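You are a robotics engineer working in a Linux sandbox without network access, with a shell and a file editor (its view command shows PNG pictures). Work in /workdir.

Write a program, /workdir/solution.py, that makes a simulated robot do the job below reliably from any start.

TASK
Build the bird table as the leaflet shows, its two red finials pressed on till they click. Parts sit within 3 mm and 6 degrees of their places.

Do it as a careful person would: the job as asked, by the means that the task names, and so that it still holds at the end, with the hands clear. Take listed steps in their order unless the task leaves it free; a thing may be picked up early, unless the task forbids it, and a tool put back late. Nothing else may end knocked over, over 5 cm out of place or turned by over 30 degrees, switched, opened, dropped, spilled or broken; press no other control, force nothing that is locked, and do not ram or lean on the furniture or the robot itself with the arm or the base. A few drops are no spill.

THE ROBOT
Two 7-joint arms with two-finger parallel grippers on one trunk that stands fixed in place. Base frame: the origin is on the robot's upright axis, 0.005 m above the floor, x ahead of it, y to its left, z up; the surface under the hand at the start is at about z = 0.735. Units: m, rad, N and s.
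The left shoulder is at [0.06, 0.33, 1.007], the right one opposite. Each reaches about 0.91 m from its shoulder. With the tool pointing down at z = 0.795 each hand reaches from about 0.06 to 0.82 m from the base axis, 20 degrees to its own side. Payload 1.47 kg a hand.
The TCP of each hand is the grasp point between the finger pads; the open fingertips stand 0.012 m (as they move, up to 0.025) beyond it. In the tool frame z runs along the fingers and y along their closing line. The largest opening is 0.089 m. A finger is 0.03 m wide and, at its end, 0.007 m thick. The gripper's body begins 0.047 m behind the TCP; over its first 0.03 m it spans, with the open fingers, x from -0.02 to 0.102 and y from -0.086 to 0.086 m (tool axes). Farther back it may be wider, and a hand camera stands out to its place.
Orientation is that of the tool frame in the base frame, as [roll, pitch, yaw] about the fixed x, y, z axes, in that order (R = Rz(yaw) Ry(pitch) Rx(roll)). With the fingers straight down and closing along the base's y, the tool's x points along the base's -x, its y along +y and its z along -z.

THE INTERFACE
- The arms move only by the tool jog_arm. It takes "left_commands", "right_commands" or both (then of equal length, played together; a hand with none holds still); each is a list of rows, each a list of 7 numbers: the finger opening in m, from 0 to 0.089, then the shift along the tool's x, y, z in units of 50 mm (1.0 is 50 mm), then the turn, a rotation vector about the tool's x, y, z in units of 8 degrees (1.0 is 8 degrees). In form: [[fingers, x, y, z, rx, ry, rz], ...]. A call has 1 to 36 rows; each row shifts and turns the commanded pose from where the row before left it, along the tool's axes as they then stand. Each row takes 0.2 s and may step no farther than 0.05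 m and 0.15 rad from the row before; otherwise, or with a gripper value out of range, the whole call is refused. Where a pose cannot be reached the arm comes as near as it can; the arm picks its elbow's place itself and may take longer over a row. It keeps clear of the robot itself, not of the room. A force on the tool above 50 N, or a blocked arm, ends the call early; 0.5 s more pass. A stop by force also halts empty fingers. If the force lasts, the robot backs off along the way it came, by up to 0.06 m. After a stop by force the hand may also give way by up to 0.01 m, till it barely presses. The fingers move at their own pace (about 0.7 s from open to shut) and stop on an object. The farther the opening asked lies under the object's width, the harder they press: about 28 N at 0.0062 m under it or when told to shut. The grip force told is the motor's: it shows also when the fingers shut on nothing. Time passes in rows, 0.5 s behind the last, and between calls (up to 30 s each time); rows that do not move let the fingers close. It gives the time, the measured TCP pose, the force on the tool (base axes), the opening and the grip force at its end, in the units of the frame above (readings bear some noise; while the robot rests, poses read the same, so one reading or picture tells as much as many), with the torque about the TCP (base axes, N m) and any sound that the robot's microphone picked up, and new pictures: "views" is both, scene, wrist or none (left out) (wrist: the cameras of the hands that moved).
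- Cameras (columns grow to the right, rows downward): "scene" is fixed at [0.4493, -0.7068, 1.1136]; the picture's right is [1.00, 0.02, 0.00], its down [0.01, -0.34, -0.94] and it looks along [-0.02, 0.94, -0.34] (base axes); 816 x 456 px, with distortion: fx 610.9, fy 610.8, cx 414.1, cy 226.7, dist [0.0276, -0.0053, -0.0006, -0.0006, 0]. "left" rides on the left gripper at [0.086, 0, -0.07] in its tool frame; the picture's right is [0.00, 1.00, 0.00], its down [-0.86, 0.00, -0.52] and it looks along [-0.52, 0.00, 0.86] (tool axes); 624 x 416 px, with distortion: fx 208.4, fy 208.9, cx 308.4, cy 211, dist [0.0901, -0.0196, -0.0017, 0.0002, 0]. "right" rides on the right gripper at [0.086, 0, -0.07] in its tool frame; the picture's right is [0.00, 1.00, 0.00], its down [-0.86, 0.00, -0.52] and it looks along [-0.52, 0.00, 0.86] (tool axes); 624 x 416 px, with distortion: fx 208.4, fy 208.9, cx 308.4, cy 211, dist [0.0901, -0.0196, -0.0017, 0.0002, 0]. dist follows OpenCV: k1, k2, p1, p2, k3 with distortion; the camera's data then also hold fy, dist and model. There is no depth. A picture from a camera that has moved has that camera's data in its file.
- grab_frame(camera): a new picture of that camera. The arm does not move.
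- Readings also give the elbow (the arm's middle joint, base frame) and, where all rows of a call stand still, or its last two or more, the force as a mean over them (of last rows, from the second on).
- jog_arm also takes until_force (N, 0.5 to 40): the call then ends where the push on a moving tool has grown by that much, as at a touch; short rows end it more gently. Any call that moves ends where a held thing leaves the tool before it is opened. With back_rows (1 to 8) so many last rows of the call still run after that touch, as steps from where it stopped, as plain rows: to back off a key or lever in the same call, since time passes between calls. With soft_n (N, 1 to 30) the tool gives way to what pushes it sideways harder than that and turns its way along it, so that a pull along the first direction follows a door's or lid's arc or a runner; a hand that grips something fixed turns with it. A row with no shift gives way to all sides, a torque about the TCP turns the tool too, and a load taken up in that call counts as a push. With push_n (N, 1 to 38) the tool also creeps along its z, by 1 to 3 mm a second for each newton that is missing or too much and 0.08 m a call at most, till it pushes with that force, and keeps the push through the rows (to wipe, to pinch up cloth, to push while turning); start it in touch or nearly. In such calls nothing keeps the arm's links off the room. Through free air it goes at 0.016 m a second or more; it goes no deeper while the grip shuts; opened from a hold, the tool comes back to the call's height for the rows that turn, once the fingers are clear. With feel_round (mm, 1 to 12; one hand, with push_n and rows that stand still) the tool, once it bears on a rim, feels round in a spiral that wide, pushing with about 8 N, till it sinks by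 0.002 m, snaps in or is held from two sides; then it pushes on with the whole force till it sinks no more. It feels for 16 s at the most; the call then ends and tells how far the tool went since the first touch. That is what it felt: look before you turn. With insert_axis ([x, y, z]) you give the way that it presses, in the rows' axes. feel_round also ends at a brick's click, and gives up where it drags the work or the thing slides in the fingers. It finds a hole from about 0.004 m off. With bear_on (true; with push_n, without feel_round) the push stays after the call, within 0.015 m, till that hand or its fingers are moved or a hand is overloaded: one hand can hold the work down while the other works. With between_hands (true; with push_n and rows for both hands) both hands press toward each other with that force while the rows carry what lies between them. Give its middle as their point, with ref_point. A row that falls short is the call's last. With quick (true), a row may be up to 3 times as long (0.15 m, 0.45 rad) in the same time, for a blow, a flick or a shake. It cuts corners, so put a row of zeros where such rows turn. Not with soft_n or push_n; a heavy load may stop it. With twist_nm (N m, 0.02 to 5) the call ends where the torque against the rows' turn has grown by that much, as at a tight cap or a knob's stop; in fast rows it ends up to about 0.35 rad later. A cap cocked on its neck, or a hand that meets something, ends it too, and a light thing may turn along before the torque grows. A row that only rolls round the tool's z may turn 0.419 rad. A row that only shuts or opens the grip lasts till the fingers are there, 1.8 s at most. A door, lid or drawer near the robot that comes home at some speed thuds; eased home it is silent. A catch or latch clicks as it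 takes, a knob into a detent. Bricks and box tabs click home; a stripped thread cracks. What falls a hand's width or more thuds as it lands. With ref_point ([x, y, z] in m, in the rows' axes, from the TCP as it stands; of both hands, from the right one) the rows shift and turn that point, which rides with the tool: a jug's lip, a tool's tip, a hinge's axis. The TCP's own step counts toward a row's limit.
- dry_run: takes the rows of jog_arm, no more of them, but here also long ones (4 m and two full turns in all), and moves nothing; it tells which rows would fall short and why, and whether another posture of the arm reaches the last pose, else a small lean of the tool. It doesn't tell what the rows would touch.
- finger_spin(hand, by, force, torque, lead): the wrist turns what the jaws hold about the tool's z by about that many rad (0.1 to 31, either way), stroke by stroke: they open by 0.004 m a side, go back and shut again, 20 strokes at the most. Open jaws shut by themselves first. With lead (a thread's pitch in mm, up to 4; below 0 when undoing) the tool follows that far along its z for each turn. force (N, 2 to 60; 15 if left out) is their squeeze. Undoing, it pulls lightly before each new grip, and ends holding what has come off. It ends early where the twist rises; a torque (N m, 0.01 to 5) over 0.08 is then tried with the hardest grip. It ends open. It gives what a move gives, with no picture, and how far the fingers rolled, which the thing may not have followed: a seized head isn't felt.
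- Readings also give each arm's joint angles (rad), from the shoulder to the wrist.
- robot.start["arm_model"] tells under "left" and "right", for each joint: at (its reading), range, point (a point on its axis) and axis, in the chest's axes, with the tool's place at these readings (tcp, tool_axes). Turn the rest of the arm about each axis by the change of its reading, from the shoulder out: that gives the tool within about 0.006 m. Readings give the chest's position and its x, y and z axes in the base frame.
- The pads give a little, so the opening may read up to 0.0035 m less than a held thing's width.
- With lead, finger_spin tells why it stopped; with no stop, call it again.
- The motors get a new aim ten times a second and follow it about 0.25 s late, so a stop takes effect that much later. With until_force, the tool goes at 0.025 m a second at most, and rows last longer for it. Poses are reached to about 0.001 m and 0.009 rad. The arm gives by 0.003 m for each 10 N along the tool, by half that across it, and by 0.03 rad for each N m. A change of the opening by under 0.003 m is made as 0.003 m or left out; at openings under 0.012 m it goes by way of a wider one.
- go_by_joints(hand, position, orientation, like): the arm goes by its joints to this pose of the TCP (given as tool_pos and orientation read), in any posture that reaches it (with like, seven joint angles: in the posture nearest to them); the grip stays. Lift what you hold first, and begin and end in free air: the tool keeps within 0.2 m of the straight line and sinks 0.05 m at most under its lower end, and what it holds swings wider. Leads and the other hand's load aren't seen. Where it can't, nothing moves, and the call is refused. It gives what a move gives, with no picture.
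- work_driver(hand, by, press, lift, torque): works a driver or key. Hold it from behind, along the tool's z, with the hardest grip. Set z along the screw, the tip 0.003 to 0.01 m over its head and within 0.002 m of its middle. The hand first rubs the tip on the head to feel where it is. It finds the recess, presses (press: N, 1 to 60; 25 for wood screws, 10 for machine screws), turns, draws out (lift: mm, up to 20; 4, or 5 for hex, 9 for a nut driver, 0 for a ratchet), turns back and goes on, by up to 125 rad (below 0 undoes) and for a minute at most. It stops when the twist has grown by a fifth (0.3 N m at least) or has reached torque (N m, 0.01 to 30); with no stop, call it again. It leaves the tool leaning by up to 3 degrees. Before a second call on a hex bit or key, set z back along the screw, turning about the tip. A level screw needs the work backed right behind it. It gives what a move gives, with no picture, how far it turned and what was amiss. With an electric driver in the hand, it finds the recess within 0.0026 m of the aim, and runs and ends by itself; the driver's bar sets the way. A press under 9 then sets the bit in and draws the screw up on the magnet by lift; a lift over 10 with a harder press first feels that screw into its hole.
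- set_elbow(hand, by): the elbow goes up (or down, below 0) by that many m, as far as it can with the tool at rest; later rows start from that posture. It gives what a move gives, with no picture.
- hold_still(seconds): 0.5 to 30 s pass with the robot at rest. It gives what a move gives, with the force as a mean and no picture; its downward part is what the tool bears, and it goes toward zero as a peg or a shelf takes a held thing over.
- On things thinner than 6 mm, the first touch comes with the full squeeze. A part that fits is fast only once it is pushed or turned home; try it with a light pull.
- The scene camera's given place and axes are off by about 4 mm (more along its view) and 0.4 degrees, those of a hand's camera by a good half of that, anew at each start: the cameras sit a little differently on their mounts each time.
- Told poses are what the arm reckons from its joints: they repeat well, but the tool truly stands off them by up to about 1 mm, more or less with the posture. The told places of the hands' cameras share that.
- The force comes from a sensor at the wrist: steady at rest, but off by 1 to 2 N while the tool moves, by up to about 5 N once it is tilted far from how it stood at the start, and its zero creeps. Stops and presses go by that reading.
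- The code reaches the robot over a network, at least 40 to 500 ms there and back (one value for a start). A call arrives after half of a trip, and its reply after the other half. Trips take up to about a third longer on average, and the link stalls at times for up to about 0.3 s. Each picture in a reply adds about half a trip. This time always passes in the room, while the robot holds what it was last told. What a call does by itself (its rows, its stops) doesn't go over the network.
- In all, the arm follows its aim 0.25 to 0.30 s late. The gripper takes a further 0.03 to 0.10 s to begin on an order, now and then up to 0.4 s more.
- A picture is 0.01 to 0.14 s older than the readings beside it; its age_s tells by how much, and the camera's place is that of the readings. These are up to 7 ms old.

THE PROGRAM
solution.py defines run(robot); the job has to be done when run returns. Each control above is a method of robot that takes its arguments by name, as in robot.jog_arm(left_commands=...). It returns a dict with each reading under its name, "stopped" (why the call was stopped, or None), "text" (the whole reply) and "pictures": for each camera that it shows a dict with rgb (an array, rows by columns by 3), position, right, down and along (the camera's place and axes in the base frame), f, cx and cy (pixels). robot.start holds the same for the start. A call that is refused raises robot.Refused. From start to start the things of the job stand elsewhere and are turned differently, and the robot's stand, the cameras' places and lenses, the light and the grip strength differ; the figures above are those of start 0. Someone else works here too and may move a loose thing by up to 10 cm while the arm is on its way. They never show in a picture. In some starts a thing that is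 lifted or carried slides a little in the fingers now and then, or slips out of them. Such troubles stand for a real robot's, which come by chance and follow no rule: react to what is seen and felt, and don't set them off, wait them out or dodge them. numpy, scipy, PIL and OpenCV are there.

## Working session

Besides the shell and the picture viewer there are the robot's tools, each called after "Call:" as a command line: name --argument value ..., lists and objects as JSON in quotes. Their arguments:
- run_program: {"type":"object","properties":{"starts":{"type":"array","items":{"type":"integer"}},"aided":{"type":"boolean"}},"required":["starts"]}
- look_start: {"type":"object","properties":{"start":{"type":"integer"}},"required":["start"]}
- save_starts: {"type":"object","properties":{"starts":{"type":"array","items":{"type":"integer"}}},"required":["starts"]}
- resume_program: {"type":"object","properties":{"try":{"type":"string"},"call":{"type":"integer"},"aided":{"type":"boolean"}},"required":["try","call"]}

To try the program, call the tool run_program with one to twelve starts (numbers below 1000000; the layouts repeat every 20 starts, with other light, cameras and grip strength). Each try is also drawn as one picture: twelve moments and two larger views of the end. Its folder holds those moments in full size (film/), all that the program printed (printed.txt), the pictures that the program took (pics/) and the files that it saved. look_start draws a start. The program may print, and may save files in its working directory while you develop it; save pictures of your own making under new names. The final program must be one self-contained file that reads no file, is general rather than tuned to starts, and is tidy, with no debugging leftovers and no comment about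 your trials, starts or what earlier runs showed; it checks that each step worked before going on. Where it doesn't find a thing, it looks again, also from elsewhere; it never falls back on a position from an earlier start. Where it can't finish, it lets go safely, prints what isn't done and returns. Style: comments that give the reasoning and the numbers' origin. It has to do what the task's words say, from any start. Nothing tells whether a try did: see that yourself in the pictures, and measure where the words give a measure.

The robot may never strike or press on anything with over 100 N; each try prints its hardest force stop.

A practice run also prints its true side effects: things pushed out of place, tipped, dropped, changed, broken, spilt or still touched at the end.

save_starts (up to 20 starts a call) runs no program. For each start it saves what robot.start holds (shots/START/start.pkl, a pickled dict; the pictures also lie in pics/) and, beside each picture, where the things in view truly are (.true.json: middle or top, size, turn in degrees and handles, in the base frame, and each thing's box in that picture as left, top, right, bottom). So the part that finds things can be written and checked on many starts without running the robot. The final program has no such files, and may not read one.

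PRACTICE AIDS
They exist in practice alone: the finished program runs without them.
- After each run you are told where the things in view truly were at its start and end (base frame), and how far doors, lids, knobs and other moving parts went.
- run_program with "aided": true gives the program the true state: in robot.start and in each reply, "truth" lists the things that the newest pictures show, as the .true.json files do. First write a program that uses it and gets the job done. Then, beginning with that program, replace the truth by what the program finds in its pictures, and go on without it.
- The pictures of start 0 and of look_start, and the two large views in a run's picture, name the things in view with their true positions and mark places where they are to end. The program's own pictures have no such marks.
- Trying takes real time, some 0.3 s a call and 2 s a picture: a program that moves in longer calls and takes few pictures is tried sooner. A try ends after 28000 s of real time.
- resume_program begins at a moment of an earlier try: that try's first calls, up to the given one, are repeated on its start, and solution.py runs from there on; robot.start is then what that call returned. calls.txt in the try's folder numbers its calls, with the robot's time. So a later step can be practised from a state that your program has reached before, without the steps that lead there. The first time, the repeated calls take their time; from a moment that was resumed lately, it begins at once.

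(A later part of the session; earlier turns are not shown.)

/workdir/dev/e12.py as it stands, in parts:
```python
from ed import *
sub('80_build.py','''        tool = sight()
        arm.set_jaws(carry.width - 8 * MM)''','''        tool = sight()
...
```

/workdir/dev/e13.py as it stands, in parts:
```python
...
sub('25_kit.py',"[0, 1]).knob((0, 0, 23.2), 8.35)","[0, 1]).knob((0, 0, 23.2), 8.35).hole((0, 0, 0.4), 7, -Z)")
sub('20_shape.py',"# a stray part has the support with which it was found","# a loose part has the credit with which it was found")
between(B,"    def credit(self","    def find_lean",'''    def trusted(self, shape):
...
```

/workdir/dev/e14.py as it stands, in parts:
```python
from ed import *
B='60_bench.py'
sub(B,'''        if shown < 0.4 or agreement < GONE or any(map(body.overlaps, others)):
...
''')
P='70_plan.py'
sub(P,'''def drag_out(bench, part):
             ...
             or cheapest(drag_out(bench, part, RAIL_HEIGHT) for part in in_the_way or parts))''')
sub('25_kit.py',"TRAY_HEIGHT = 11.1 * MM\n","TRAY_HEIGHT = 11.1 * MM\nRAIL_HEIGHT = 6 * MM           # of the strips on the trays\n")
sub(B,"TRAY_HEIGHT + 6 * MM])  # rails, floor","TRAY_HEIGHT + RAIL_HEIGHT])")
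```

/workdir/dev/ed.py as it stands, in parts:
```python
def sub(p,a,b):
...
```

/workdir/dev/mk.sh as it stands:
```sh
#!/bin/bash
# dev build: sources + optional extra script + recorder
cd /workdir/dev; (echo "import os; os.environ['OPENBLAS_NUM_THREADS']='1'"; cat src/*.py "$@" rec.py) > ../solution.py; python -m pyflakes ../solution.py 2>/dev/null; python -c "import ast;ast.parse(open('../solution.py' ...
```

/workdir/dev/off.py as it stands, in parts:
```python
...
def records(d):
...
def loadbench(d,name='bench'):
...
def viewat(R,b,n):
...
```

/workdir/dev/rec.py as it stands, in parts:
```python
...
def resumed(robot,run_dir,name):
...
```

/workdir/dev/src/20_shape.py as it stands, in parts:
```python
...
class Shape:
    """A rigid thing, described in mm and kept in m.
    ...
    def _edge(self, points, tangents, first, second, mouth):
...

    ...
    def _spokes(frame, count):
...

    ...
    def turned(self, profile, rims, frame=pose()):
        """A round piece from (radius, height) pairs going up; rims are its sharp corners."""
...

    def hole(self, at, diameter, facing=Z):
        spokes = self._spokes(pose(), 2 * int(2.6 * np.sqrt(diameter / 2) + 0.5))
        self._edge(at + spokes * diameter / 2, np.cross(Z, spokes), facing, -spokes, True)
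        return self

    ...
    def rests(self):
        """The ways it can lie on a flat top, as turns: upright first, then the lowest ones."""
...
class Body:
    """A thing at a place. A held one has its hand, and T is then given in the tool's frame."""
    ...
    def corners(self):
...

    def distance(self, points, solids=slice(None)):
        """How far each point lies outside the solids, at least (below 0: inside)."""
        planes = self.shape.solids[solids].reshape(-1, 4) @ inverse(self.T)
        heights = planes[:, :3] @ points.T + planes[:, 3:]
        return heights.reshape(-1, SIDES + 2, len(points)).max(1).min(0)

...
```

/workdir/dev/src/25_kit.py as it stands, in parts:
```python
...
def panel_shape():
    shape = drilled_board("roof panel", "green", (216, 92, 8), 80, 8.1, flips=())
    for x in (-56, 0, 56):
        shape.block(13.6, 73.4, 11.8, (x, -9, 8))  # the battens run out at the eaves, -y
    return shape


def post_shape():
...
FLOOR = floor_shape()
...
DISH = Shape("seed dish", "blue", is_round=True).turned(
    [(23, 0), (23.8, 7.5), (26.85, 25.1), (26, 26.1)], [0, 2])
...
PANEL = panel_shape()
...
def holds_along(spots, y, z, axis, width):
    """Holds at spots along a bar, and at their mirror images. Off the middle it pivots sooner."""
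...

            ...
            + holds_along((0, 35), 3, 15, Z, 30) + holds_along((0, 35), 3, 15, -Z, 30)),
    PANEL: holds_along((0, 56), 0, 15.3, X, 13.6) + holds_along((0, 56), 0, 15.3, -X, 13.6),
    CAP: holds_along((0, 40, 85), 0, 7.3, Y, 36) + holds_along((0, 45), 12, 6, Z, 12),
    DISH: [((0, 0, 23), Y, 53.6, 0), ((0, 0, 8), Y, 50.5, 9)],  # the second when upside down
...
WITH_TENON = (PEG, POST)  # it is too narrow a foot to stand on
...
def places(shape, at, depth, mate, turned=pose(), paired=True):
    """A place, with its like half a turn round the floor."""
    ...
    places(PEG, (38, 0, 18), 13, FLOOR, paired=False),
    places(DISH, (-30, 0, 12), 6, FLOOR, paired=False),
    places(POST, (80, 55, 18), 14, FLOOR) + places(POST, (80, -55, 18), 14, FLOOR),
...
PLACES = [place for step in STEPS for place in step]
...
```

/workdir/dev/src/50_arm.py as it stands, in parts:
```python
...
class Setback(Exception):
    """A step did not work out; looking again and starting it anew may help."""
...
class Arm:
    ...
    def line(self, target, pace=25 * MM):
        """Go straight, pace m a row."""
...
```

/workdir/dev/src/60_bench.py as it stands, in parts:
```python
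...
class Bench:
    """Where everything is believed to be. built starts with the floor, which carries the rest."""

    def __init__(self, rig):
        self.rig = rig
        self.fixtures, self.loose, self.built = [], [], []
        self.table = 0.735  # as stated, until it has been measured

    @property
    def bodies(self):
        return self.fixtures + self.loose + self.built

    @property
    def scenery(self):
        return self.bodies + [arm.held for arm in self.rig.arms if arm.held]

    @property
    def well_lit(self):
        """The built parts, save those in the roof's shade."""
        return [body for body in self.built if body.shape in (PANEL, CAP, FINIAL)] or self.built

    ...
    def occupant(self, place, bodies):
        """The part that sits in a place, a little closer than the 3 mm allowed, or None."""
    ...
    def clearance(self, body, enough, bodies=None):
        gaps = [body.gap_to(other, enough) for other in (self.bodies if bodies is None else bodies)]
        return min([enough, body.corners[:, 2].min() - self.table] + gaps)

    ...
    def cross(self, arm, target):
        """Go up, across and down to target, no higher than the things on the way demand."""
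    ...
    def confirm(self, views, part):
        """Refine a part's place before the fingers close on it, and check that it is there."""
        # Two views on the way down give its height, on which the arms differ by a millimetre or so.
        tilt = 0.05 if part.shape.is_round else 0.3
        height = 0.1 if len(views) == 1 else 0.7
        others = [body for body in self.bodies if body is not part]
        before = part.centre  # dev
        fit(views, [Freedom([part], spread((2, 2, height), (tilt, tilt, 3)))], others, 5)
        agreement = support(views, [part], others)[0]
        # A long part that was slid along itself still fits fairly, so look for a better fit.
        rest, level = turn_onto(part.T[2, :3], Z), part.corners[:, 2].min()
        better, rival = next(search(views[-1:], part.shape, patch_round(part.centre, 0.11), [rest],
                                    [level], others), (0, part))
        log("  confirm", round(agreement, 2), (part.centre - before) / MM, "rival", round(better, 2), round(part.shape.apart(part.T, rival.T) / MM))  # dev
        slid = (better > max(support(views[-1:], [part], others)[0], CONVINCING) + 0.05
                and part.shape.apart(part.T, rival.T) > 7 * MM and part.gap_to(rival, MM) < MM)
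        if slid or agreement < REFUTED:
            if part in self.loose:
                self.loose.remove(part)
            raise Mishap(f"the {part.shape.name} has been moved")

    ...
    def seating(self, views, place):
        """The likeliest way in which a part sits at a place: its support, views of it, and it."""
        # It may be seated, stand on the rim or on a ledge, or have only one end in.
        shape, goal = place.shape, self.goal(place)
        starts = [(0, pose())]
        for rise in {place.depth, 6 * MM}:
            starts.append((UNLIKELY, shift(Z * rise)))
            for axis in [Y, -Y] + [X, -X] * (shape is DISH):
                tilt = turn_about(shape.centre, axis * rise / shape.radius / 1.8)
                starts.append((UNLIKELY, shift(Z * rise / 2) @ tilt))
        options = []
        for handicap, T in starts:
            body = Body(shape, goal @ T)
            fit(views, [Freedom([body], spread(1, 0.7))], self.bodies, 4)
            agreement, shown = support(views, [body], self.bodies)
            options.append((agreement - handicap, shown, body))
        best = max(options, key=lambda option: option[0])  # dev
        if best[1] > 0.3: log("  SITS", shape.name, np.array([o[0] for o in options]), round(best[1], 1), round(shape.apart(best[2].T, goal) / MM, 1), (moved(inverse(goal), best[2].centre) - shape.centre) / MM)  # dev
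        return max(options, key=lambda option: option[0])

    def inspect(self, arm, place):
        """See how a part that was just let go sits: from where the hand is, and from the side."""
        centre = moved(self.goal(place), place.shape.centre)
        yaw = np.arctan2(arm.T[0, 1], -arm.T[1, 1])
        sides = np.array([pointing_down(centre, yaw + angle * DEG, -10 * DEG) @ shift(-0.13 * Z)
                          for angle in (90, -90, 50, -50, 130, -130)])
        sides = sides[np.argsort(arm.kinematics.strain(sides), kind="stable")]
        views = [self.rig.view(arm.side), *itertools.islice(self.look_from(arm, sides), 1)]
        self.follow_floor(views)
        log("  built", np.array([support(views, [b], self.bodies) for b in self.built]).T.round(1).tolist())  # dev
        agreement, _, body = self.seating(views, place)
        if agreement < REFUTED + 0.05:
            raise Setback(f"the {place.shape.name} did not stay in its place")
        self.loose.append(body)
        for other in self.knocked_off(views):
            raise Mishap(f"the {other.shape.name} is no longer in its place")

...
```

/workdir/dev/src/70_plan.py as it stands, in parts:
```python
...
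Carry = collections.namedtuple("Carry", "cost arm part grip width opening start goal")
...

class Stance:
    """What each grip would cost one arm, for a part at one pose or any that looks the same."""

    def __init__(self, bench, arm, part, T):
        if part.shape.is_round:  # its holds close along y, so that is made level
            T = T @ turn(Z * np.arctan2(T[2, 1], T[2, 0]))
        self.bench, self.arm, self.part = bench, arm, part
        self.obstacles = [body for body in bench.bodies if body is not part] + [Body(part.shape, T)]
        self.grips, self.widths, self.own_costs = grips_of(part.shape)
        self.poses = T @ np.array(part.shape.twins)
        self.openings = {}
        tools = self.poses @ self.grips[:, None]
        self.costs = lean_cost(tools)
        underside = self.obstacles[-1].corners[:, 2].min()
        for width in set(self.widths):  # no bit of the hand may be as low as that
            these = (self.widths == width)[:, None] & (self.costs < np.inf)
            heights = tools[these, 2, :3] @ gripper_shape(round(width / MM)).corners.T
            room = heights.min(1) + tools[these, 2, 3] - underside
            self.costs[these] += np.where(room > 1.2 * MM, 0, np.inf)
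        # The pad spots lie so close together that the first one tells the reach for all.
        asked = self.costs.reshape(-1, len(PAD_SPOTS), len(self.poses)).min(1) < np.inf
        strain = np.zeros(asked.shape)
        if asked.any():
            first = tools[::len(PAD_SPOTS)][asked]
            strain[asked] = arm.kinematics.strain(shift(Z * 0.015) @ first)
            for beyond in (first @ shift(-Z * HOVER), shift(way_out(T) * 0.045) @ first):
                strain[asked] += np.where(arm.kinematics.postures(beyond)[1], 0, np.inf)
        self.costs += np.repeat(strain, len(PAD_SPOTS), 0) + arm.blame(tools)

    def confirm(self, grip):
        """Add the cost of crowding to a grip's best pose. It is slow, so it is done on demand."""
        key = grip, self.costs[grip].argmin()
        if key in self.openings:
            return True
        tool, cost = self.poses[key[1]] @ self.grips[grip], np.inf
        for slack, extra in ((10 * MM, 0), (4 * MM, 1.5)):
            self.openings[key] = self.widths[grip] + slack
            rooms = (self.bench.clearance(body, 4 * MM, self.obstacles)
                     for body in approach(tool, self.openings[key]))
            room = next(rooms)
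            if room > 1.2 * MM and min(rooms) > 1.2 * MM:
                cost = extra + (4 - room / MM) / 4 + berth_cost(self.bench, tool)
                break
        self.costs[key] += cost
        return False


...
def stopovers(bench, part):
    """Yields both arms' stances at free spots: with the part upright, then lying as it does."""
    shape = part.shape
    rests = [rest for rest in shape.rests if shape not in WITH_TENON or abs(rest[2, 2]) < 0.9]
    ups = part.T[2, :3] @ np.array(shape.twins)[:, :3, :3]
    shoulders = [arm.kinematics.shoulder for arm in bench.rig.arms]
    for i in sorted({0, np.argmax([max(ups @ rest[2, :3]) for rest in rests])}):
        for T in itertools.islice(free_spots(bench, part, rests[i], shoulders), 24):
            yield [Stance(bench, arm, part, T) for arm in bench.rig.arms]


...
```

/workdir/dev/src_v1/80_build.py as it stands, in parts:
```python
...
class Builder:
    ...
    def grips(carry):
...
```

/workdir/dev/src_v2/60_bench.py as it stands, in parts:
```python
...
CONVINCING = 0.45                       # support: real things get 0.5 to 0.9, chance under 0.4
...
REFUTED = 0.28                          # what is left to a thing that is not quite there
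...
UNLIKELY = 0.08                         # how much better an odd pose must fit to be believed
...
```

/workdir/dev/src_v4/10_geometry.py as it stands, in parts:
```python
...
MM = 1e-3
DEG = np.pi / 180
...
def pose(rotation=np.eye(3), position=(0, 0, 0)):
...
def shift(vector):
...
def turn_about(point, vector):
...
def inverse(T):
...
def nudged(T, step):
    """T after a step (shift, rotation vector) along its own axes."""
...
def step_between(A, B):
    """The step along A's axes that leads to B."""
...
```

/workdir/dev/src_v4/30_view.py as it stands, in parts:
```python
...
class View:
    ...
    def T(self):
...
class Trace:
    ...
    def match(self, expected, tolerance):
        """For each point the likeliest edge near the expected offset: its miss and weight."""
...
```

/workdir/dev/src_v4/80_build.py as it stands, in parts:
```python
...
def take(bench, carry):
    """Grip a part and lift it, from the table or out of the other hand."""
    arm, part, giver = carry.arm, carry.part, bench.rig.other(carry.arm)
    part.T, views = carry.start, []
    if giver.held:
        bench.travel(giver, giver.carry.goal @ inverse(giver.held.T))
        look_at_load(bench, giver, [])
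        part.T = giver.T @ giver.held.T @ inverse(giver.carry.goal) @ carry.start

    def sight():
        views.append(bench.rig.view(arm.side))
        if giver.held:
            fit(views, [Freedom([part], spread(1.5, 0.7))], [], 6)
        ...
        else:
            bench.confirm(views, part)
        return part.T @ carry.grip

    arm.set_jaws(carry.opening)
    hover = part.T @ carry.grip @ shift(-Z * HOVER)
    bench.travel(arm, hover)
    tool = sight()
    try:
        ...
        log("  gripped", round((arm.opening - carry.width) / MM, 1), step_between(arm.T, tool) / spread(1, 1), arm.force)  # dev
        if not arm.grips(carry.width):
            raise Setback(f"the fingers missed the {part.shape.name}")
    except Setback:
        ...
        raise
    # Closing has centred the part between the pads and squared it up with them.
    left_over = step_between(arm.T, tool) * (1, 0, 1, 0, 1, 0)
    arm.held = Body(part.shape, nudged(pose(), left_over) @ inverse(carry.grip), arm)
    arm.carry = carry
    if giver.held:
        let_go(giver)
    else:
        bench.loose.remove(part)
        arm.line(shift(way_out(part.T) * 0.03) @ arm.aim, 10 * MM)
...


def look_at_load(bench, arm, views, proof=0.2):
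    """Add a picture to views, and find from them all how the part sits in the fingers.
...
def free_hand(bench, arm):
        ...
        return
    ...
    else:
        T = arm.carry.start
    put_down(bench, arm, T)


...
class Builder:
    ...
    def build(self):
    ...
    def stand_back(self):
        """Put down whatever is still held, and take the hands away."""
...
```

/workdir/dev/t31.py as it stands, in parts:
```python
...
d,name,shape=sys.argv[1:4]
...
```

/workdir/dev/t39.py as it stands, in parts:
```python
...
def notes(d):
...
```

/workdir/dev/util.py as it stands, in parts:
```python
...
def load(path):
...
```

View /workdir/tmp/a.png

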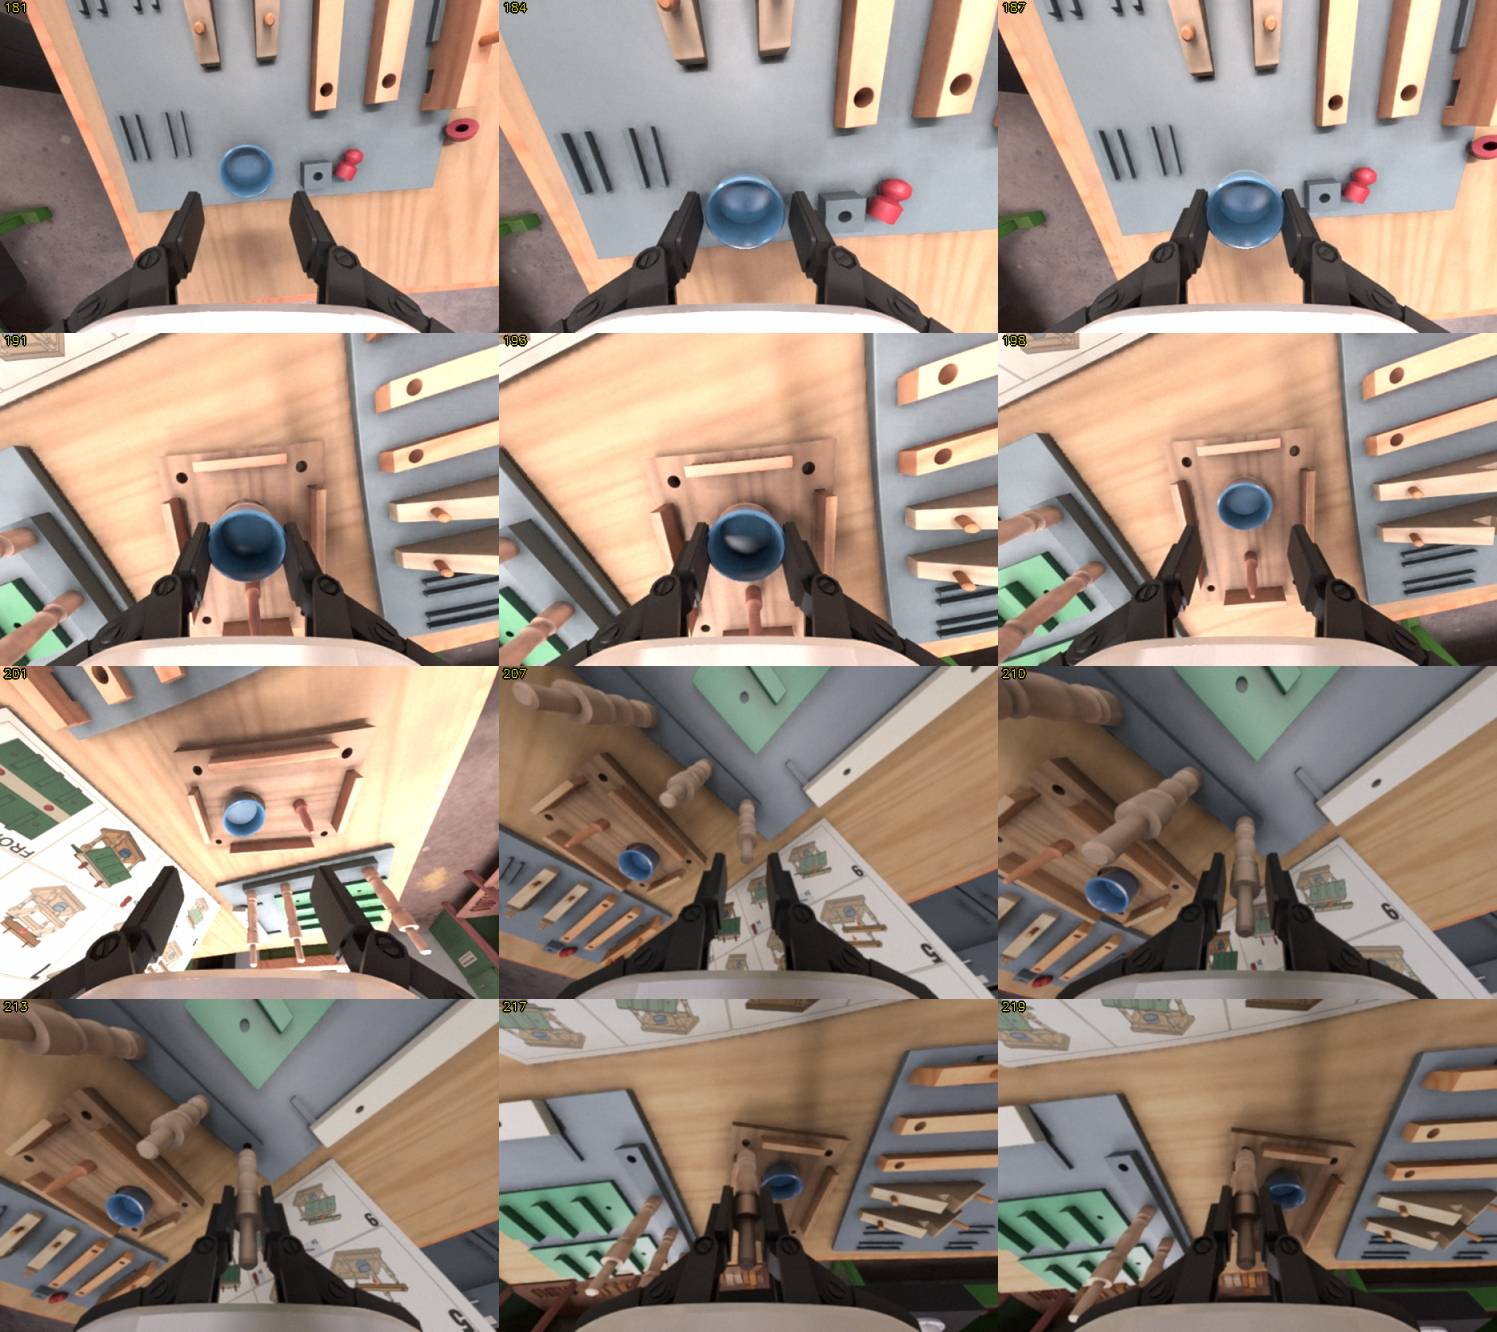

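```bash
cd /workdir/dev; cp -r src src_v5; cat > t40.py <<'E'
# replay look_at_load for dish holds with/without inner rim
from t39 import *
import copy as cp
base=DISH
def mk(): return Shape("seed dish", "blue", is_round=True).turned([(23, 0), (23.8, 7.5), (26.85, 25.1), (26, 26.1)], [0, 2])
def crease(s,D,h):
    sp=s._spokes(pose(),26); s._edge((0,0,h)+sp*D/2,np.cross(Z,sp),Z,-sp,False); return s
V={'base':mk(),'mouth':mk().hole((0,0,26.1),49.3),'crease':crease(mk(),49.3,26.1)}
for d in sorted(glob.glob('/workdir/runs/03[12]_*')):
    d=os.path.basename(d)
    if not os.path.exists(f'/workdir/runs/{d}/bench6.pkl'): continue
    R=records(d); b=loadbench(d,'bench5'); b.loose=[x for x in b.loose if x.shape is not DISH]
    N=[(n,k['held']) for n,k in notes(d).items() if k['held'][0]=='seed dish'][:3]
    out=d[-3:]
    for name,s in V.items():
        arm=[a for a in b.rig.arms if a.side==R[N[0][0]][1]['camera']][0]
        arm.held=Body(s,N[0][1][1],arm); arm.carry=Carry(0,arm,None,None,N[0][1][2],0,None,None); views=[]; L=[]
        def log(*a): L.append('%.2f/%.2f%s'%(a[1],a[4],'!'*len(a[6][:1])))
        import off; off.log=log
        for n,h in N:
            if h[3]==1: views=[]
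            v=viewat(R,b,n); b.rig.view=lambda c,v=v:v
            look_at_load(b,arm,views,0.2 if h[3]==1 else 0.16); del b.rig.view
        out+=' | '+' '.join(L)+' '+str((step_between(N[0][1][1],arm.held.T)[:3]/MM).round(1))
    print(out,flush=True)
E
python t40.py
```

```text
112 | 0.57/0.60 0.43/0.62 0.50/0.62 [-0.8 -0.1  0. ] | 0.52/0.53 0.51/0.54 0.50/0.50 [0.9 0.5 0. ] | 0.55/0.59 0.51/0.54 0.51/0.53 [0.9 0.5 0. ]
113 | 0.67/0.69 0.52/0.58 0.48/0.54 [-0.4  0.3  0. ] | 0.56/0.57 0.47/0.55 0.46/0.53 [0.4 0.5 0. ] | 0.63/0.65 0.53/0.57 0.53/0.56 [0.6 0.7 0. ]
114 | 0.75/0.77 0.62/0.66 0.58/0.66 [-0.1  0.3 -0. ] | 0.57/0.68 0.56/0.55 0.53/0.59 [ 0.1  0.2 -0. ] | 0.70/0.76 0.68/0.67 0.62/0.58 [0.2 0.3 0. ]
115 | 0.70/0.72 0.60/0.72 0.55/0.68 [ 0.4  0.7 -0. ] | 0.56/0.61 0.62/0.64 0.61/0.54 [0.7 0.8 0. ] | 0.64/0.65 0.67/0.68 0.66/0.57 [0.7 0.8 0. ]
116 | 0.65/0.64 0.36/0.59! 0.28/0.58! [ 1.2 -0.1 -4.2] | 0.54/0.58 0.42/0.50 0.45/0.51 [-0.  -0.2 -0.1] | 0.62/0.64 0.45/0.55 0.55/0.62 [-0.1 -0.2 -0. ]
117 | 0.58/0.60 0.58/0.61 0.61/0.66 [-0.3  0.7  0. ] | 0.50/0.52 0.47/0.53 0.50/0.47 [-0.2  0.5  0. ] | 0.58/0.53 0.56/0.51 0.59/0.54 [-0.2  0.4  0. ]
118 | 0.76/0.78 0.66/0.69 0.58/0.54 [ 0.2 -0.1  0. ] | 0.61/0.67 0.56/0.56 0.50/0.53 [ 0.2 -0.1  0. ] | 0.71/0.75 0.63/0.67 0.57/0.60 [0.4 0.  0. ]
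119 | 0.66/0.65 0.51/0.62 0.58/0.62 [ 0.6 -0.   0. ] | 0.61/0.61 0.51/0.57 0.55/0.58 [0.6 0.1 0. ] | 0.66/0.64 0.56/0.65 0.61/0.65 [0.7 0.1 0. ]
120 | 0.73/0.65 0.56/0.58 0.54/0.57 [0.4 0.2 0. ] | 0.53/0.61 0.56/0.59 0.52/0.55 [0.7 0.3 0. ] | 0.64/0.67 0.61/0.62 0.57/0.60 [0.8 0.4 0. ]
121 | 0.71/0.77 0.74/0.75 0.67/0.68 [-0.3  0.4  0. ] | 0.57/0.64 0.57/0.60 0.52/0.52 [-0.2  0.5  0. ] | 0.67/0.74 0.70/0.70 0.63/0.60 [-0.1  0.5  0. ]
122 | 0.51/0.55 0.46/0.49 0.48/0.53 [ 0.1 -0.6  0. ] | 0.49/0.51 0.50/0.54 0.48/0.49 [ 1.2 -0.2  0. ] | 0.55/0.57 0.54/0.56 0.52/0.48 [ 1.2 -0.4  0. ]
123 | 0.61/0.63 0.44/0.57 0.40/0.46 [-0.3  0.6  0. ] | 0.45/0.53 0.42/0.54 0.45/0.49 [ 0.9 -0.   0. ] | 0.55/0.60 0.46/0.55 0.49/0.47 [ 0.9 -0.2  0. ]
124 | 0.59/0.60 0.66/0.68 0.67/0.68 [ 1.2 -0.1  0. ] | 0.52/0.55 0.57/0.60 0.57/0.60 [ 1.  -0.2  0. ] | 0.59/0.62 0.65/0.69 0.66/0.70 [ 1.  -0.3  0. ]
125 | 0.66/0.69 0.60/0.63 0.54/0.60 [-0.1 -0.2 -0. ] | 0.60/0.59 0.54/0.57 0.52/0.56 [ 0.6 -0.3 -0. ] | 0.65/0.64 0.57/0.59 0.54/0.54 [ 0.7 -0.3 -0. ]
126 | 0.64/0.67 0.50/0.63 0.57/0.65 [-0.7 -0.3  0. ] | 0.55/0.57 0.56/0.60 0.58/0.58 [ 0.5  0.1 -0. ] | 0.61/0.67 0.63/0.62 0.64/0.56 [ 0.7 -0.1 -0. ]
127 | 0.69/0.70 0.55/0.57 0.50/0.50 [ 0.3  0.4 -0. ] | 0.58/0.61 0.46/0.53 0.41/0.44 [0.7 0.5 0. ] | 0.66/0.66 0.51/0.61 0.48/0.49 [0.8 0.4 0. ]
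128 | 0.67/0.70 0.47/0.54 0.43/0.52 [ 0.2 -0.1  0. ] | 0.55/0.66 0.54/0.58 0.44/0.44 [ 0.5 -0.   0. ] | 0.62/0.71 0.52/0.55 0.46/0.46 [0.5 0.1 0. ]
129 | 0.68/0.75 0.52/0.67 0.57/0.66 [1.  0.4 0. ] | 0.59/0.63 0.54/0.51 0.53/0.52 [1.2 0.5 0. ] | 0.65/0.71 0.59/0.58 0.62/0.57 [1.2 0.1 0. ]
130 | 0.66/0.67 0.51/0.57 0.56/0.61 [0.6 0.4 0. ] | 0.50/0.51 0.44/0.49 0.46/0.50 [0.8 0.4 0. ] | 0.61/0.53 0.51/0.53 0.54/0.54 [0.7 0.4 0. ]
131 | 0.58/0.66 0.41/0.58 0.47/0.55 [0.2 0.3 0. ] | 0.48/0.62 0.43/0.51 0.44/0.48 [ 0.6 -0.1  0. ] | 0.58/0.69 0.48/0.61 0.49/0.57 [ 0.5 -0.3  0. ]
136 | 0.66/0.68 0.54/0.63 0.58/0.61 [0.5 0.3 0. ] | 0.50/0.59 0.54/0.57 0.53/0.55 [0.7 0.3 0. ] | 0.61/0.66 0.55/0.62 0.60/0.59 [0.8 0.2 0. ]
137 | 0.46/0.66! 0.34/0.61! 0.51/0.59 [ 5.1  0.4 -6.9] | 0.31/0.58! 0.54/0.54 0.54/0.54 [-1.2  0.2  0.7] | 0.38/0.63! 0.58/0.60 0.62/0.57 [-1.4  0.3  1.1]
138 | 0.63/0.65 0.55/0.61 0.52/0.58 [-0.2  0.6  0. ] | 0.55/0.62 0.50/0.54 0.49/0.50 [0.1 0.5 0. ] | 0.65/0.66 0.56/0.59 0.54/0.55 [0.  0.5 0. ]
157 | 0.61/0.68 0.64/0.70 0.64/0.71 [0.8 0.3 0. ] | 0.53/0.57 0.53/0.55 0.53/0.55 [1.1 0.2 0. ] | 0.63/0.59 0.59/0.58 0.57/0.56 [1.1 0.1 0. ]
```

```bash
cd /workdir/dev; cat > e15.py <<'E'
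from ed import *
sub('20_shape.py','''    def hole(self, at, diameter, facing=Z):''','''    def hole(self, at, diameter, facing=Z, dark=True):''')
sub('20_shape.py','''np.cross(Z, spokes), facing, -spokes, True)''','''np.cross(Z, spokes), facing, -spokes, dark)''')
sub('25_kit.py','''(26.85, 25.1), (26, 26.1)], [0, 2])''','''(26.85, 25.1), (26, 26.1)], [0, 2]).hole((0, 0, 26.1), 49.3, dark=False)''')
sub('60_bench.py','''            starts.append((UNLIKELY, shift(Z * rise)))
            for axis in [Y, -Y] + [X, -X] * (shape is DISH):
                tilt = turn_about(shape.centre, axis * rise / shape.radius / 1.8)
                starts.append((UNLIKELY, shift(Z * rise / 2) @ tilt))
''','''            starts += [(UNLIKELY, shift(Z * rise + aside * 3 * MM)) for aside in (X, -X, Y, -Y)]
            for axis in [Y, -Y] + [X, -X] * (shape is DISH):
                tilt = turn_about(shape.centre, axis * rise / shape.radius / 1.8)
                starts.append((UNLIKELY, shift(Z * rise / 2) @ tilt))
''')
sub('60_bench.py','''        if agreement < REFUTED + 0.05:
            raise Setback(f"the {place.shape.name} did not stay''','''        # A post or peg shows little from above, but it could not stand anywhere but in its hole.
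        if agreement < (REFUTED + 0.05 if place.shape in WITH_TENON else CONVINCING):
            raise Setback(f"the {place.shape.name} did not stay''')
E
python e15.py; cat > t41.py <<'E'
# replay seating for the inspection of a shape:  t41.py glob shape
from t39 import *
import re,off
for d in sorted(glob.glob('/workdir/runs/'+sys.argv[1])):
    d=os.path.basename(d); R=records(d)
    D={pickle.load(open(f,'rb'))['n']:os.path.basename(f)[:-4] for f in glob.glob(f'/workdir/runs/{d}/bench?*.pkl')}
    for l in open(f'/workdir/runs/{d}/log.txt'):
        m=re.match(r'\[(\d+)\] +SITS '+sys.argv[2],l)
        if m and int(m[1]) in D:
            n=int(m[1]); b=loadbench(d,D[n]); last=b.built.pop()
            place=[p for p in PLACES if b.occupant(p,[last])][0]
            ns=[i for i in range(n-8,n+1) if R[i][0]=='grab_frame'][-2:]
            off.log=lambda *a: print(d[-3:],*a[2:])
            r=b.seating([viewat(R,b,i) for i in ns],place)
            if not b.occupant(place,[r[2]]): print('   NOT IN')
E
python t41.py '03[12]_*' 'seed dish'
```

```text
112 [0.69 0.52 0.5  0.36 0.61 0.5  0.52 0.52 0.58] 1.7 1.5 [-0.74  0.55  0.96]
113 [0.66 0.57 0.25 0.48 0.34 0.46 0.38 0.46 0.47] 1.7 1.1 [-0.32  0.    0.72]
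114 [0.67 0.43 0.6  0.38 0.59 0.45 0.51 0.48 0.51] 1.8 1.8 [ 0.23 -0.17  1.6 ]
115 [0.67 0.22 0.56 0.36 0.45 0.41 0.54 0.54 0.35] 1.7 1.6 [-0.28 -0.14  1.37]
116 [0.75 0.65 0.4  0.61 0.49 0.58 0.44 0.54 0.48] 1.7 1.3 [-0.59  0.07  0.72]
117 [0.63 0.49 0.54 0.33 0.53 0.46 0.49 0.45 0.43] 1.8 1.3 [-0.49 -0.26  1.13]
118 [0.66 0.32 0.56 0.56 0.34 0.44 0.43 0.34 0.48] 1.7 1.5 [-0.14  0.45  1.18]
119 [0.69 0.36 0.59 0.6  0.54 0.46 0.38 0.54 0.47] 1.8 1.8 [-0.64  0.    1.37]
120 [0.7  0.59 0.51 0.38 0.6  0.52 0.52 0.57 0.41] 1.8 1.8 [-0.46  0.04  1.68]
121 [0.71 0.52 0.62 0.6  0.45 0.53 0.52 0.43 0.56] 1.7 1.9 [ 0.37 -0.87  1.05]
122 [0.69 0.5  0.56 0.58 0.29 0.51 0.45 0.41 0.51] 1.7 1.1 [ 0.25 -0.2   0.86]
123 [0.67 0.3  0.58 0.47 0.55 0.34 0.48 0.44 0.53] 1.7 1.3 [-0.1  -0.78  0.75]
124 [0.74 0.46 0.52 0.47 0.63 0.54 0.49 0.47 0.59] 1.8 1.5 [-0.27 -0.48  1.27]
125 [0.73 0.62 0.58 0.38 0.61 0.51 0.56 0.55 0.37] 1.7 1.5 [-0.14  0.17  1.44]
126 [0.77 0.67 0.38 0.59 0.61 0.61 0.5  0.6  0.6 ] 1.7 1.4 [ 0.04 -0.31  1.26]
127 [0.7  0.54 0.56 0.55 0.4  0.51 0.5  0.46 0.49] 1.7 1.3 [ 0.23 -0.39  1.01]
128 [0.68 0.59 0.38 0.43 0.59 0.52 0.38 0.5  0.45] 1.8 1.5 [0.06 0.02 1.4 ]
129 [0.82 0.73 0.35 0.73 0.42 0.64 0.43 0.43 0.62] 1.7 1.0 [ 0.28 -0.29  0.64]
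130 [0.64 0.35 0.54 0.54 0.34 0.47 0.39 0.45 0.41] 1.8 1.5 [-0.2   0.82  0.96]
131 [0.76 0.67 0.45 0.64 0.36 0.59 0.43 0.47 0.58] 1.7 1.1 [-0.06 -0.24  0.73]
136 [0.73 0.62 0.39 0.63 0.6  0.55 0.39 0.53 0.47] 1.7 1.2 [0.13 0.22 1.09]
137 [0.34 0.2  0.42 0.22 0.35 0.32 0.24 0.34 0.32] 2.0 7.0 [-2.72 -0.13  5.88]
   NOT IN
138 [0.71 0.37 0.6  0.38 0.61 0.38 0.52 0.52 0.37] 1.7 1.3 [ 0.14 -0.6   0.99]
157 [0.68 0.49 0.56 0.4  0.53 0.52 0.4  0.43 0.5 ] 1.8 1.3 [-0.16  0.39  1.15]
```

```bash
cd /workdir/dev; grep -h "SITS seed" ../runs/03[12]_*/log.txt | sed 's/.*\] [0-9.]* //' | tr '\n' ' '; echo; python - <<'E'
import json,glob
for f in sorted(glob.glob('/workdir/shots/1/pics/*.true.json'))[:3]:
    J=json.load(open(f)); J=J if isinstance(J,list) else J.get('things',J)
    for t in (J if isinstance(J,list) else [J]):
        if 'dish' in json.dumps(t)[:200]: print(t)
E
grep -h "TAPS seed" ../runs/03[12]_*/log.txt | sed 's/.*dish//' | tr '\n' ';'; grep -h -A3 "PLAN seed" ../runs/03[12]_*/log.txt | grep gripped | awk '{printf "%s ",$3}'
```

```text
1.3 [-0.64  0.55  0.72] 0.9 [-0.15 -0.06  0.63] 1.1 [ 0.16 -0.18  1.09] 1.0 [-0.28 -0.05  0.77] 1.1 [-0.51  0.05  0.57] 2.2 [ 0.25  1.4  -1.48] 1.2 [-0.55 -0.18  0.9 ] 1.2 [-0.12  0.54  0.9 ] 1.1 [-0.32 -0.16  0.94] 1.2 [-0.43  0.03  1.08] 1.5 [ 0.47 -0.87  0.64] 0.8 [ 0.23 -0.02  0.6 ] 0.9 [-0.24 -0.68  0.19] 0.9 [-0.38 -0.41  0.63] 1.1 [-0.07  0.19  1.02] 1.1 [ 0.12 -0.34  0.9 ] 0.8 [ 0.22 -0.3   0.49] 0.9 [0.02 0.04 0.85] 0.7 [ 0.21 -0.25  0.42] 1.3 [-0.14  0.83  0.44] 0.8 [-0.11 -0.19  0.33] 0.9 [0.13 0.07 0.8 ] 3.5 [-0.46 -0.36 -0.62] 0.9 [ 0.08 -0.44  0.64] 1.0 [-0.28  0.54  0.83] 
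{'name': 'blue seed dish', 'centre': [0.547, -0.235, 0.772], 'size': [0.054, 0.053, 0.026], 'yaw': -77.0, 'tilt': 0, 'foot_top_z': [0.759, 0.786], 'box': [49, 200, 92, 228]}
{'name': 'blue seed dish', 'centre': [0.547, -0.235, 0.772], 'size': [0.054, 0.053, 0.026], 'yaw': -77.0, 'tilt': 0, 'foot_top_z': [0.759, 0.786], 'box': [220, 192, 255, 225]}
{'name': 'blue seed dish', 'centre': [0.547, -0.235, 0.772], 'size': [0.054, 0.053, 0.026], 'yaw': -77.0, 'tilt': 0, 'foot_top_z': [0.759, 0.786], 'box': [482, 360, 533, 410]}
 1 1.0; 1 0.3; 1 1.1; 1 1.6; 1 1.0; 1 0.4; 1 0.8; 1 -0.7; 1 0.5; 1 1.1; 1 1.1; 1 0.2; 1 1.2; 1 1.2; 1 1.7; 1 0.8; 1 0.4; 1 1.1; 1 0.6; 1 0.2; 1 1.0; 1 -1.2; 1 0.9; 1 0.9;-0.1 0.0 -0.4 -0.4 -0.5 -1.2 -1.1 -1.0 -8.1 0.1 0.0 -1.2 -1.1 -1.2 -0.4 -0.6 -0.3 -1.3 -0.4 -0.4 0.0 0.0 -1.2 -1.2 -0.6 -1.2 -0.4 
```

```bash
cd /workdir/dev; cat > e16.py <<'E'
from ed import *
sub('25_kit.py','places(DISH, (-30, 0, 12), 6, FLOOR','places(DISH, (-30, 0, 13), 5, FLOOR')
sub('25_kit.py','''run out at the eaves, -y
''','''run out at the eaves, -y
    # A finger could pass through so wide a face without coming near its edges.
    shape.skin = np.vstack([shape.skin, np.mgrid[-102:103:6, -39:40:6, :1].reshape(3, -1).T * MM])
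''')
sub('25_kit.py','''    PANEL: holds_along((0, 56), 0, 15.3, X, 13.6) + holds_along((0, 56), 0, 15.3, -X, 13.6),
''','''    PANEL: (holds_along((0, 56), 0, 15.3, X, 13.6) + holds_along((0, 56), 0, 15.3, -X, 13.6)
            + [hold for axis in (Z, -Z) for x, y in ((28, 44.5), (28, -44.5), (106.5, 0))
               for hold in holds_along((x,), y, 4, axis, 8)]),
''')
sub('70_plan.py','''class Stance:
''','''def prised(T):
    """The poses that an upturned panel tends to when a slanted hand pinches one of its edges.

    It is wider than the jaws, but its battens leave room for one fingertip underneath.
    That passes the edge by 2 mm, and lifts it by 6 mm on closing.
    """
    return [T @ turn_about((way * half + 8 * Z) * MM, np.cross(Z, way) * 42 * DEG) @ shift(-6 * MM * Z)
            for way, half in ((X, 108), (-X, 108), (Y, 46), (-Y, 46))]


def is_upturned(shape, T):
    return shape is PANEL and T[2, 2] < -0.8


class Stance:
''')
sub('70_plan.py','''        self.poses = T @ np.array(part.shape.twins)
''','''        self.poses = np.array([T @ twin for twin in part.shape.twins]
                              + (prised(T) if is_upturned(part.shape, T) else []))
''')
sub('70_plan.py','''        for slack, extra in ((10 * MM, 0), (4 * MM, 1.5)):
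''','''        prising = key[1] >= len(self.part.shape.twins)
        for slack, extra in [(16 * MM, 3)] if prising else [(10 * MM, 0), (4 * MM, 1.5)]:
''')
sub('70_plan.py','''    rests = [rest for rest in shape.rests if shape not in WITH_TENON or abs(rest[2, 2]) < 0.9]
''','''    rests = [rest for rest in shape.rests if not is_upturned(shape, rest)
             and (shape not in WITH_TENON or abs(rest[2, 2]) < 0.9)]
''')
sub('80_build.py','''    part.T, views = carry.start, []
    if giver.held:
''','''    grip, views = inverse(part.T) @ carry.start @ carry.grip, []
    if giver.held:
''')
sub('80_build.py','''        part.T = giver.T @ giver.held.T @ inverse(giver.carry.goal) @ carry.start
''','''        part.T = giver.T @ giver.held.T @ inverse(giver.carry.goal) @ carry.start
        grip = carry.grip
''')
sub('80_build.py','''        return part.T @ carry.grip
''','''        return part.T @ grip
''')
sub('80_build.py','''    hover = part.T @ carry.grip @ shift''','''    hover = part.T @ grip @ shift''')
sub('80_build.py','''        if not arm.grips(carry.width):
            raise Setback(f"the fingers missed''','''        # Closing has centred the part between the pads and squared it up with them.
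        in_hand = nudged(pose(), step_between(arm.T, tool) * (1, 0, 1, 0, 1, 0)) @ inverse(carry.grip)
        sunk = part.bottom - Body(part.shape, arm.T @ in_hand).bottom
        if sunk > 0.02:  # but a prised panel has room for that only as its edge is raised
            arm.line(shift(Z * sunk) @ arm.aim, 5 * MM)
            log("  prised", round(sunk / MM), round(arm.opening / MM, 1), arm.force)  # dev
        if not arm.grips(carry.width):
            raise Setback(f"the fingers missed''')
sub('80_build.py','''    # Closing has centred the part between the pads and squared it up with them.
    left_over = step_between(arm.T, tool) * (1, 0, 1, 0, 1, 0)
    arm.held = Body(part.shape, nudged(pose(), left_over) @ inverse(carry.grip), arm)
    arm.carry = carry
''','''    arm.held, arm.carry = Body(part.shape, in_hand, arm), carry
''')
sub('80_build.py','''        T = arm.carry.start
''','''        T = shift(Z * max(bench.table - Body(shape, arm.carry.start).bottom, 0)) @ arm.carry.start
''')
sub('20_shape.py','''    def distance(self, points''','''    @property
    def bottom(self):
        return self.corners[:, 2].min()

    def distance(self, points''')
sub('60_bench.py','body.corners[:, 2].min() - self.table]','body.bottom - self.table]')
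sub('60_bench.py','Z), part.corners[:, 2].min()','Z), part.bottom')
sub('70_plan.py','self.obstacles[-1].corners[:, 2].min()','self.obstacles[-1].bottom')
E
python e16.py; cat t9.py t31.py exE.py; grep -c "in the air" ../runs/0[123]*/log.txt | grep -v ":0"; python t9.py 032_start126:regroup491
```

```text
# offline plan test: t9.py run[:dump]...
import os; os.environ['OPENBLAS_NUM_THREADS']='1'
from off import *
def show(r): return ' '.join(f"{c.arm.side[0]}{[int(np.degrees(np.arccos(np.clip(-(T@c.grip)[2,2],-1,1)))) for T in(c.start,c.goal)]}" for c in r.carries)+f" {r.cost:.1f}"+('' if r.final else ' RELAY')
def planall(b,quiet=True,limit=99):
    for step in STEPS:
        for pl in sorted(step,key=lambda p:-b.goal(p)[0,3]):
            if b.occupant(pl,b.built): continue
            limit-=1
            if limit<0: return
            for i in range(4):
                t=time.time()
                try: r=plan(b,pl)
                except Setback as e: print('FAIL',e); break
                c=r.carries[-1]
                if not quiet or r.cost>2.5 or not r.final or i: print(c.part.shape.name,show(r),f'{time.time()-t:.0f}s',end=' | ',flush=True)
                c.part.T=c.goal
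                if r.final: b.loose.remove(c.part); b.built.append(c.part); break
if __name__=='__main__':
  for d in sys.argv[1:]:
    b=loadbench(*d.split(':')); print('==',d,len(b.loose)); planall(b); print()
  print(rss())
from t9 import *
d,name,shape=sys.argv[1:4]
b=loadbench(d,name)
for x in b.loose+b.fixtures+b.built[:1]: print(desc(x))
pl=[p for p in PLACES if p.shape.name==shape and not b.occupant(p,b.built)][0]; goal=b.goal(pl); print('goal',goal[:3,3])
for part in [x for x in b.loose if x.shape is pl.shape]:
    for arm in b.rig.arms:
        s=Stance(b,arm,part,part.T); g=Stance(b,arm,part,goal)
        for nm,(u,v) in dict(start=(s,s),goal=(g,g),both=(s,g)).items():
            fin=np.isfinite(u.costs).sum()
            c=best_carry(u,v); print(arm.side,nm,fin,c and (round(c.cost,1),show(Route(c.cost,[c],True)),(c.grip[:3,3]/MM).round()))
try: print(show(plan(b,pl)))
except Setback as e: print(e)
def run(robot):
    B=resumed(robot,'019_start90','regroup128'); B.bench.fixtures[2].shape=LEAFLET_STAND
    B.order=[p for p in PLACES if p.shape is LONG_SLAT]
    B.bench.check_over=lambda:0
    B.build(); B.stand_back()
../runs/017_start64/log.txt:6
../runs/017_start70/log.txt:2
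../runs/017_start72/log.txt:4
../runs/017_start73/log.txt:2
../runs/017_start76/log.txt:4
../runs/019_start92/log.txt:6
../runs/019_start94/log.txt:2
../runs/019_start96/log.txt:4
../runs/029_start90/log.txt:2
../runs/030_start101/log.txt:2
../runs/030_start102/log.txt:4
../runs/030_start103/log.txt:6
../runs/030_start104/log.txt:4
../runs/030_start105/log.txt:2
../runs/030_start106/log.txt:8
../runs/030_start107/log.txt:4
../runs/030_start109/log.txt:4
../runs/030_start110/log.txt:2
../runs/031_start114/log.txt:2
../runs/031_start116/log.txt:2
../runs/031_start120/log.txt:2
../runs/032_start128/log.txt:2
../runs/032_start131/log.txt:2
../runs/032_start136/log.txt:6
../runs/032_start137/log.txt:4
../runs/032_start157/log.txt:2
== 032_start126:regroup491 4
roof panel l[42, 1] 9.6 RELAY 22s | roof panel l[46, 17] 5.2 9s | finial r[30, 30] 4.1 20s | finial r[48, 44] 6.5 RELAY 27s | finial l[0, 0] 1.4 2s | 
['151', '129', '81']
```

```bash
cd /workdir/dev; python - <<'E'
from ed import *
sub('70_plan.py','''    rests = [rest for rest in shape.rests if not is_upturned(shape, rest)
             and (shape not in WITH_TENON or abs(rest[2, 2]) < 0.9)]
''','''    rests = [rest for rest in shape.rests[:1 if shape is PANEL else None]
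             if shape not in WITH_TENON or abs(rest[2, 2]) < 0.9]
''')
sub('70_plan.py','''def is_upturned(shape, T):
    return shape is PANEL and T[2, 2] < -0.8


''','')
sub('70_plan.py','if is_upturned(part.shape, T) else','if part.shape is PANEL and T[2, 2] < -0.8 else')
E
time python t31.py 032_start126 regroup491 "roof panel"; sed -n 488,496p ../runs/032_start126/calls.txt | cut -c1-100
```

```text
ridge cap [611.6  503.85 761.74] [-0.03 -0.13 92.93]
finial [ 639.52 -223.6   772.78] [-0.01 -0.01 -3.23]
finial [ 364.05 -245.91  765.71] [-115.56   81.69  159.37]
roof panel [482.82 300.17 762.43] [ 174.13    2.37 -158.37]
tray of small parts [ 489.14 -113.81  758.04] [-0.02  0.05  4.09]
tray of roof parts [458.   505.86 758.43] [-0.08  0.08 -1.77]
leaflet's stand [819.1  211.41 882.58] [ -0.    -0.01 -84.31]
floor [556.85 180.27 754.75] [ 0.23  0.05 21.21]
goal [0.54 0.23 0.89]
left start 872 (np.float64(12.6), 'l[42, 42] 12.6', array([28., 62.,  4.]))
left goal 645 (np.float64(2.4), 'l[2, 2] 2.4', array([-0.,  1., 40.]))
left both 67 None
right start 221 (np.float64(18.3), 'r[54, 54] 18.3', array([128.,   4.,   4.]))
right goal 140 (np.float64(5.4), 'r[17, 17] 5.4', array([56.,  7., 39.]))
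right both 16 None
r[54, 48] l[48, 2] 17.0
488 900.5 s go_by_joints
489 900.8 s grab_frame
490 903.4 s go_by_joints
491 903.7 s grab_frame
492 921.9 s jog_arm
493 925.9 s go_by_joints
494 929.0 s go_by_joints
495 931.0 s go_by_joints
496 934.1 s jog_arm
real	0m18.213s
user	0m17.618s
sys	0m0.471s
```

```bash
cd /workdir/dev; cat > exG.py <<'E'
def run(robot):
    B=resumed(robot,'032_start126','regroup491')
    B.order=[p for p in PLACES if p.shape is PANEL]; B.TURNS=9
    try: B.build()
    finally: B.stand_back()
E
./mk.sh exG.py
```

```text
(no output)
```

Call:
resume_program --try "032_start126" --call 491

```text
start 126: the program ran to its end; ended at 1132 s after 101 calls; force stops 0; side effects: none; picture: runs/033_start126/film.png
truly, at the start (base frame, m): bird table floor middle [0.555, 0.181, 0.755], turned 21.0 degrees; long rim slat middle [0.342, -0.052, 0.772], turned -86.0 degrees; short rim slat middle [0.461, -0.154, 0.772], turned 23.0 degrees; long rim slat middle [0.385, -0.049, 0.772], turned -86.0 degrees; short rim slat middle [0.394, -0.185, 0.772], turned -86.0 degrees; blue seed dish middle [0.465, -0.22, 0.77], turned -86.0 degrees; apple peg middle [0.538, -0.23, 0.793], turned -86.0 degrees; turned post middle [0.334, 0.383, 0.823], turned -92.0 degrees; turned post middle [0.404, 0.381, 0.823], turned -92.0 degrees; turned post middle [0.474, 0.379, 0.823], turned -92.0 degrees; turned post middle [0.544, 0.377, 0.823], turned -92.0 degrees; wall plate beam middle [0.53, -0.07, 0.765], turned -86.0 degrees; bird table gable middle [0.43, -0.056, 0.778], turned 4.0 degrees; green roof panel middle [0.347, 0.543, 0.767], turned -92.0 degrees; wall plate beam middle [0.58, -0.067, 0.765], turned -86.0 degrees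; bird table gable middle [0.48, -0.052, 0.778], turned 4.0 degrees
truly, at the end (base frame, m): bird table floor middle [0.557, 0.18, 0.755], turned 21.0 degrees; long rim slat middle [0.58, 0.121, 0.771], turned 21.0 degrees; short rim slat middle [0.64, 0.212, 0.771], turned 111.0 degrees; long rim slat middle [0.534, 0.24, 0.771], turned 21.0 degrees; short rim slat middle [0.474, 0.148, 0.771], turned 111.0 degrees; blue seed dish middle [0.529, 0.169, 0.771], turned 78.0 degrees; apple peg middle [0.592, 0.194, 0.786], turned 0.0 degrees; turned post middle [0.463, 0.202, 0.814], turned 10.0 degrees; turned post middle [0.612, 0.26, 0.814], turned -63.0 degrees; turned post middle [0.502, 0.1, 0.815], turned -170.0 degrees; turned post middle [0.652, 0.157, 0.815], turned 47.0 degrees; wall plate beam middle [0.538, 0.231, 0.861], turned 21.0 degrees; bird table gable middle [0.483, 0.151, 0.891], turned -159.0 degrees; green roof panel middle [0.538, 0.231, 0.899], turned -159.0 degrees; bird table gable middle [0.632, 0.209, 0.891], turned 21.0 degrees; green roof panel middle [0.577, 0.129, 0.899], turned 21.0 degrees
Looking again: go_by_joints was refused: it found no way there; nothing moved.
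Looking again: the right arm fell short.
```

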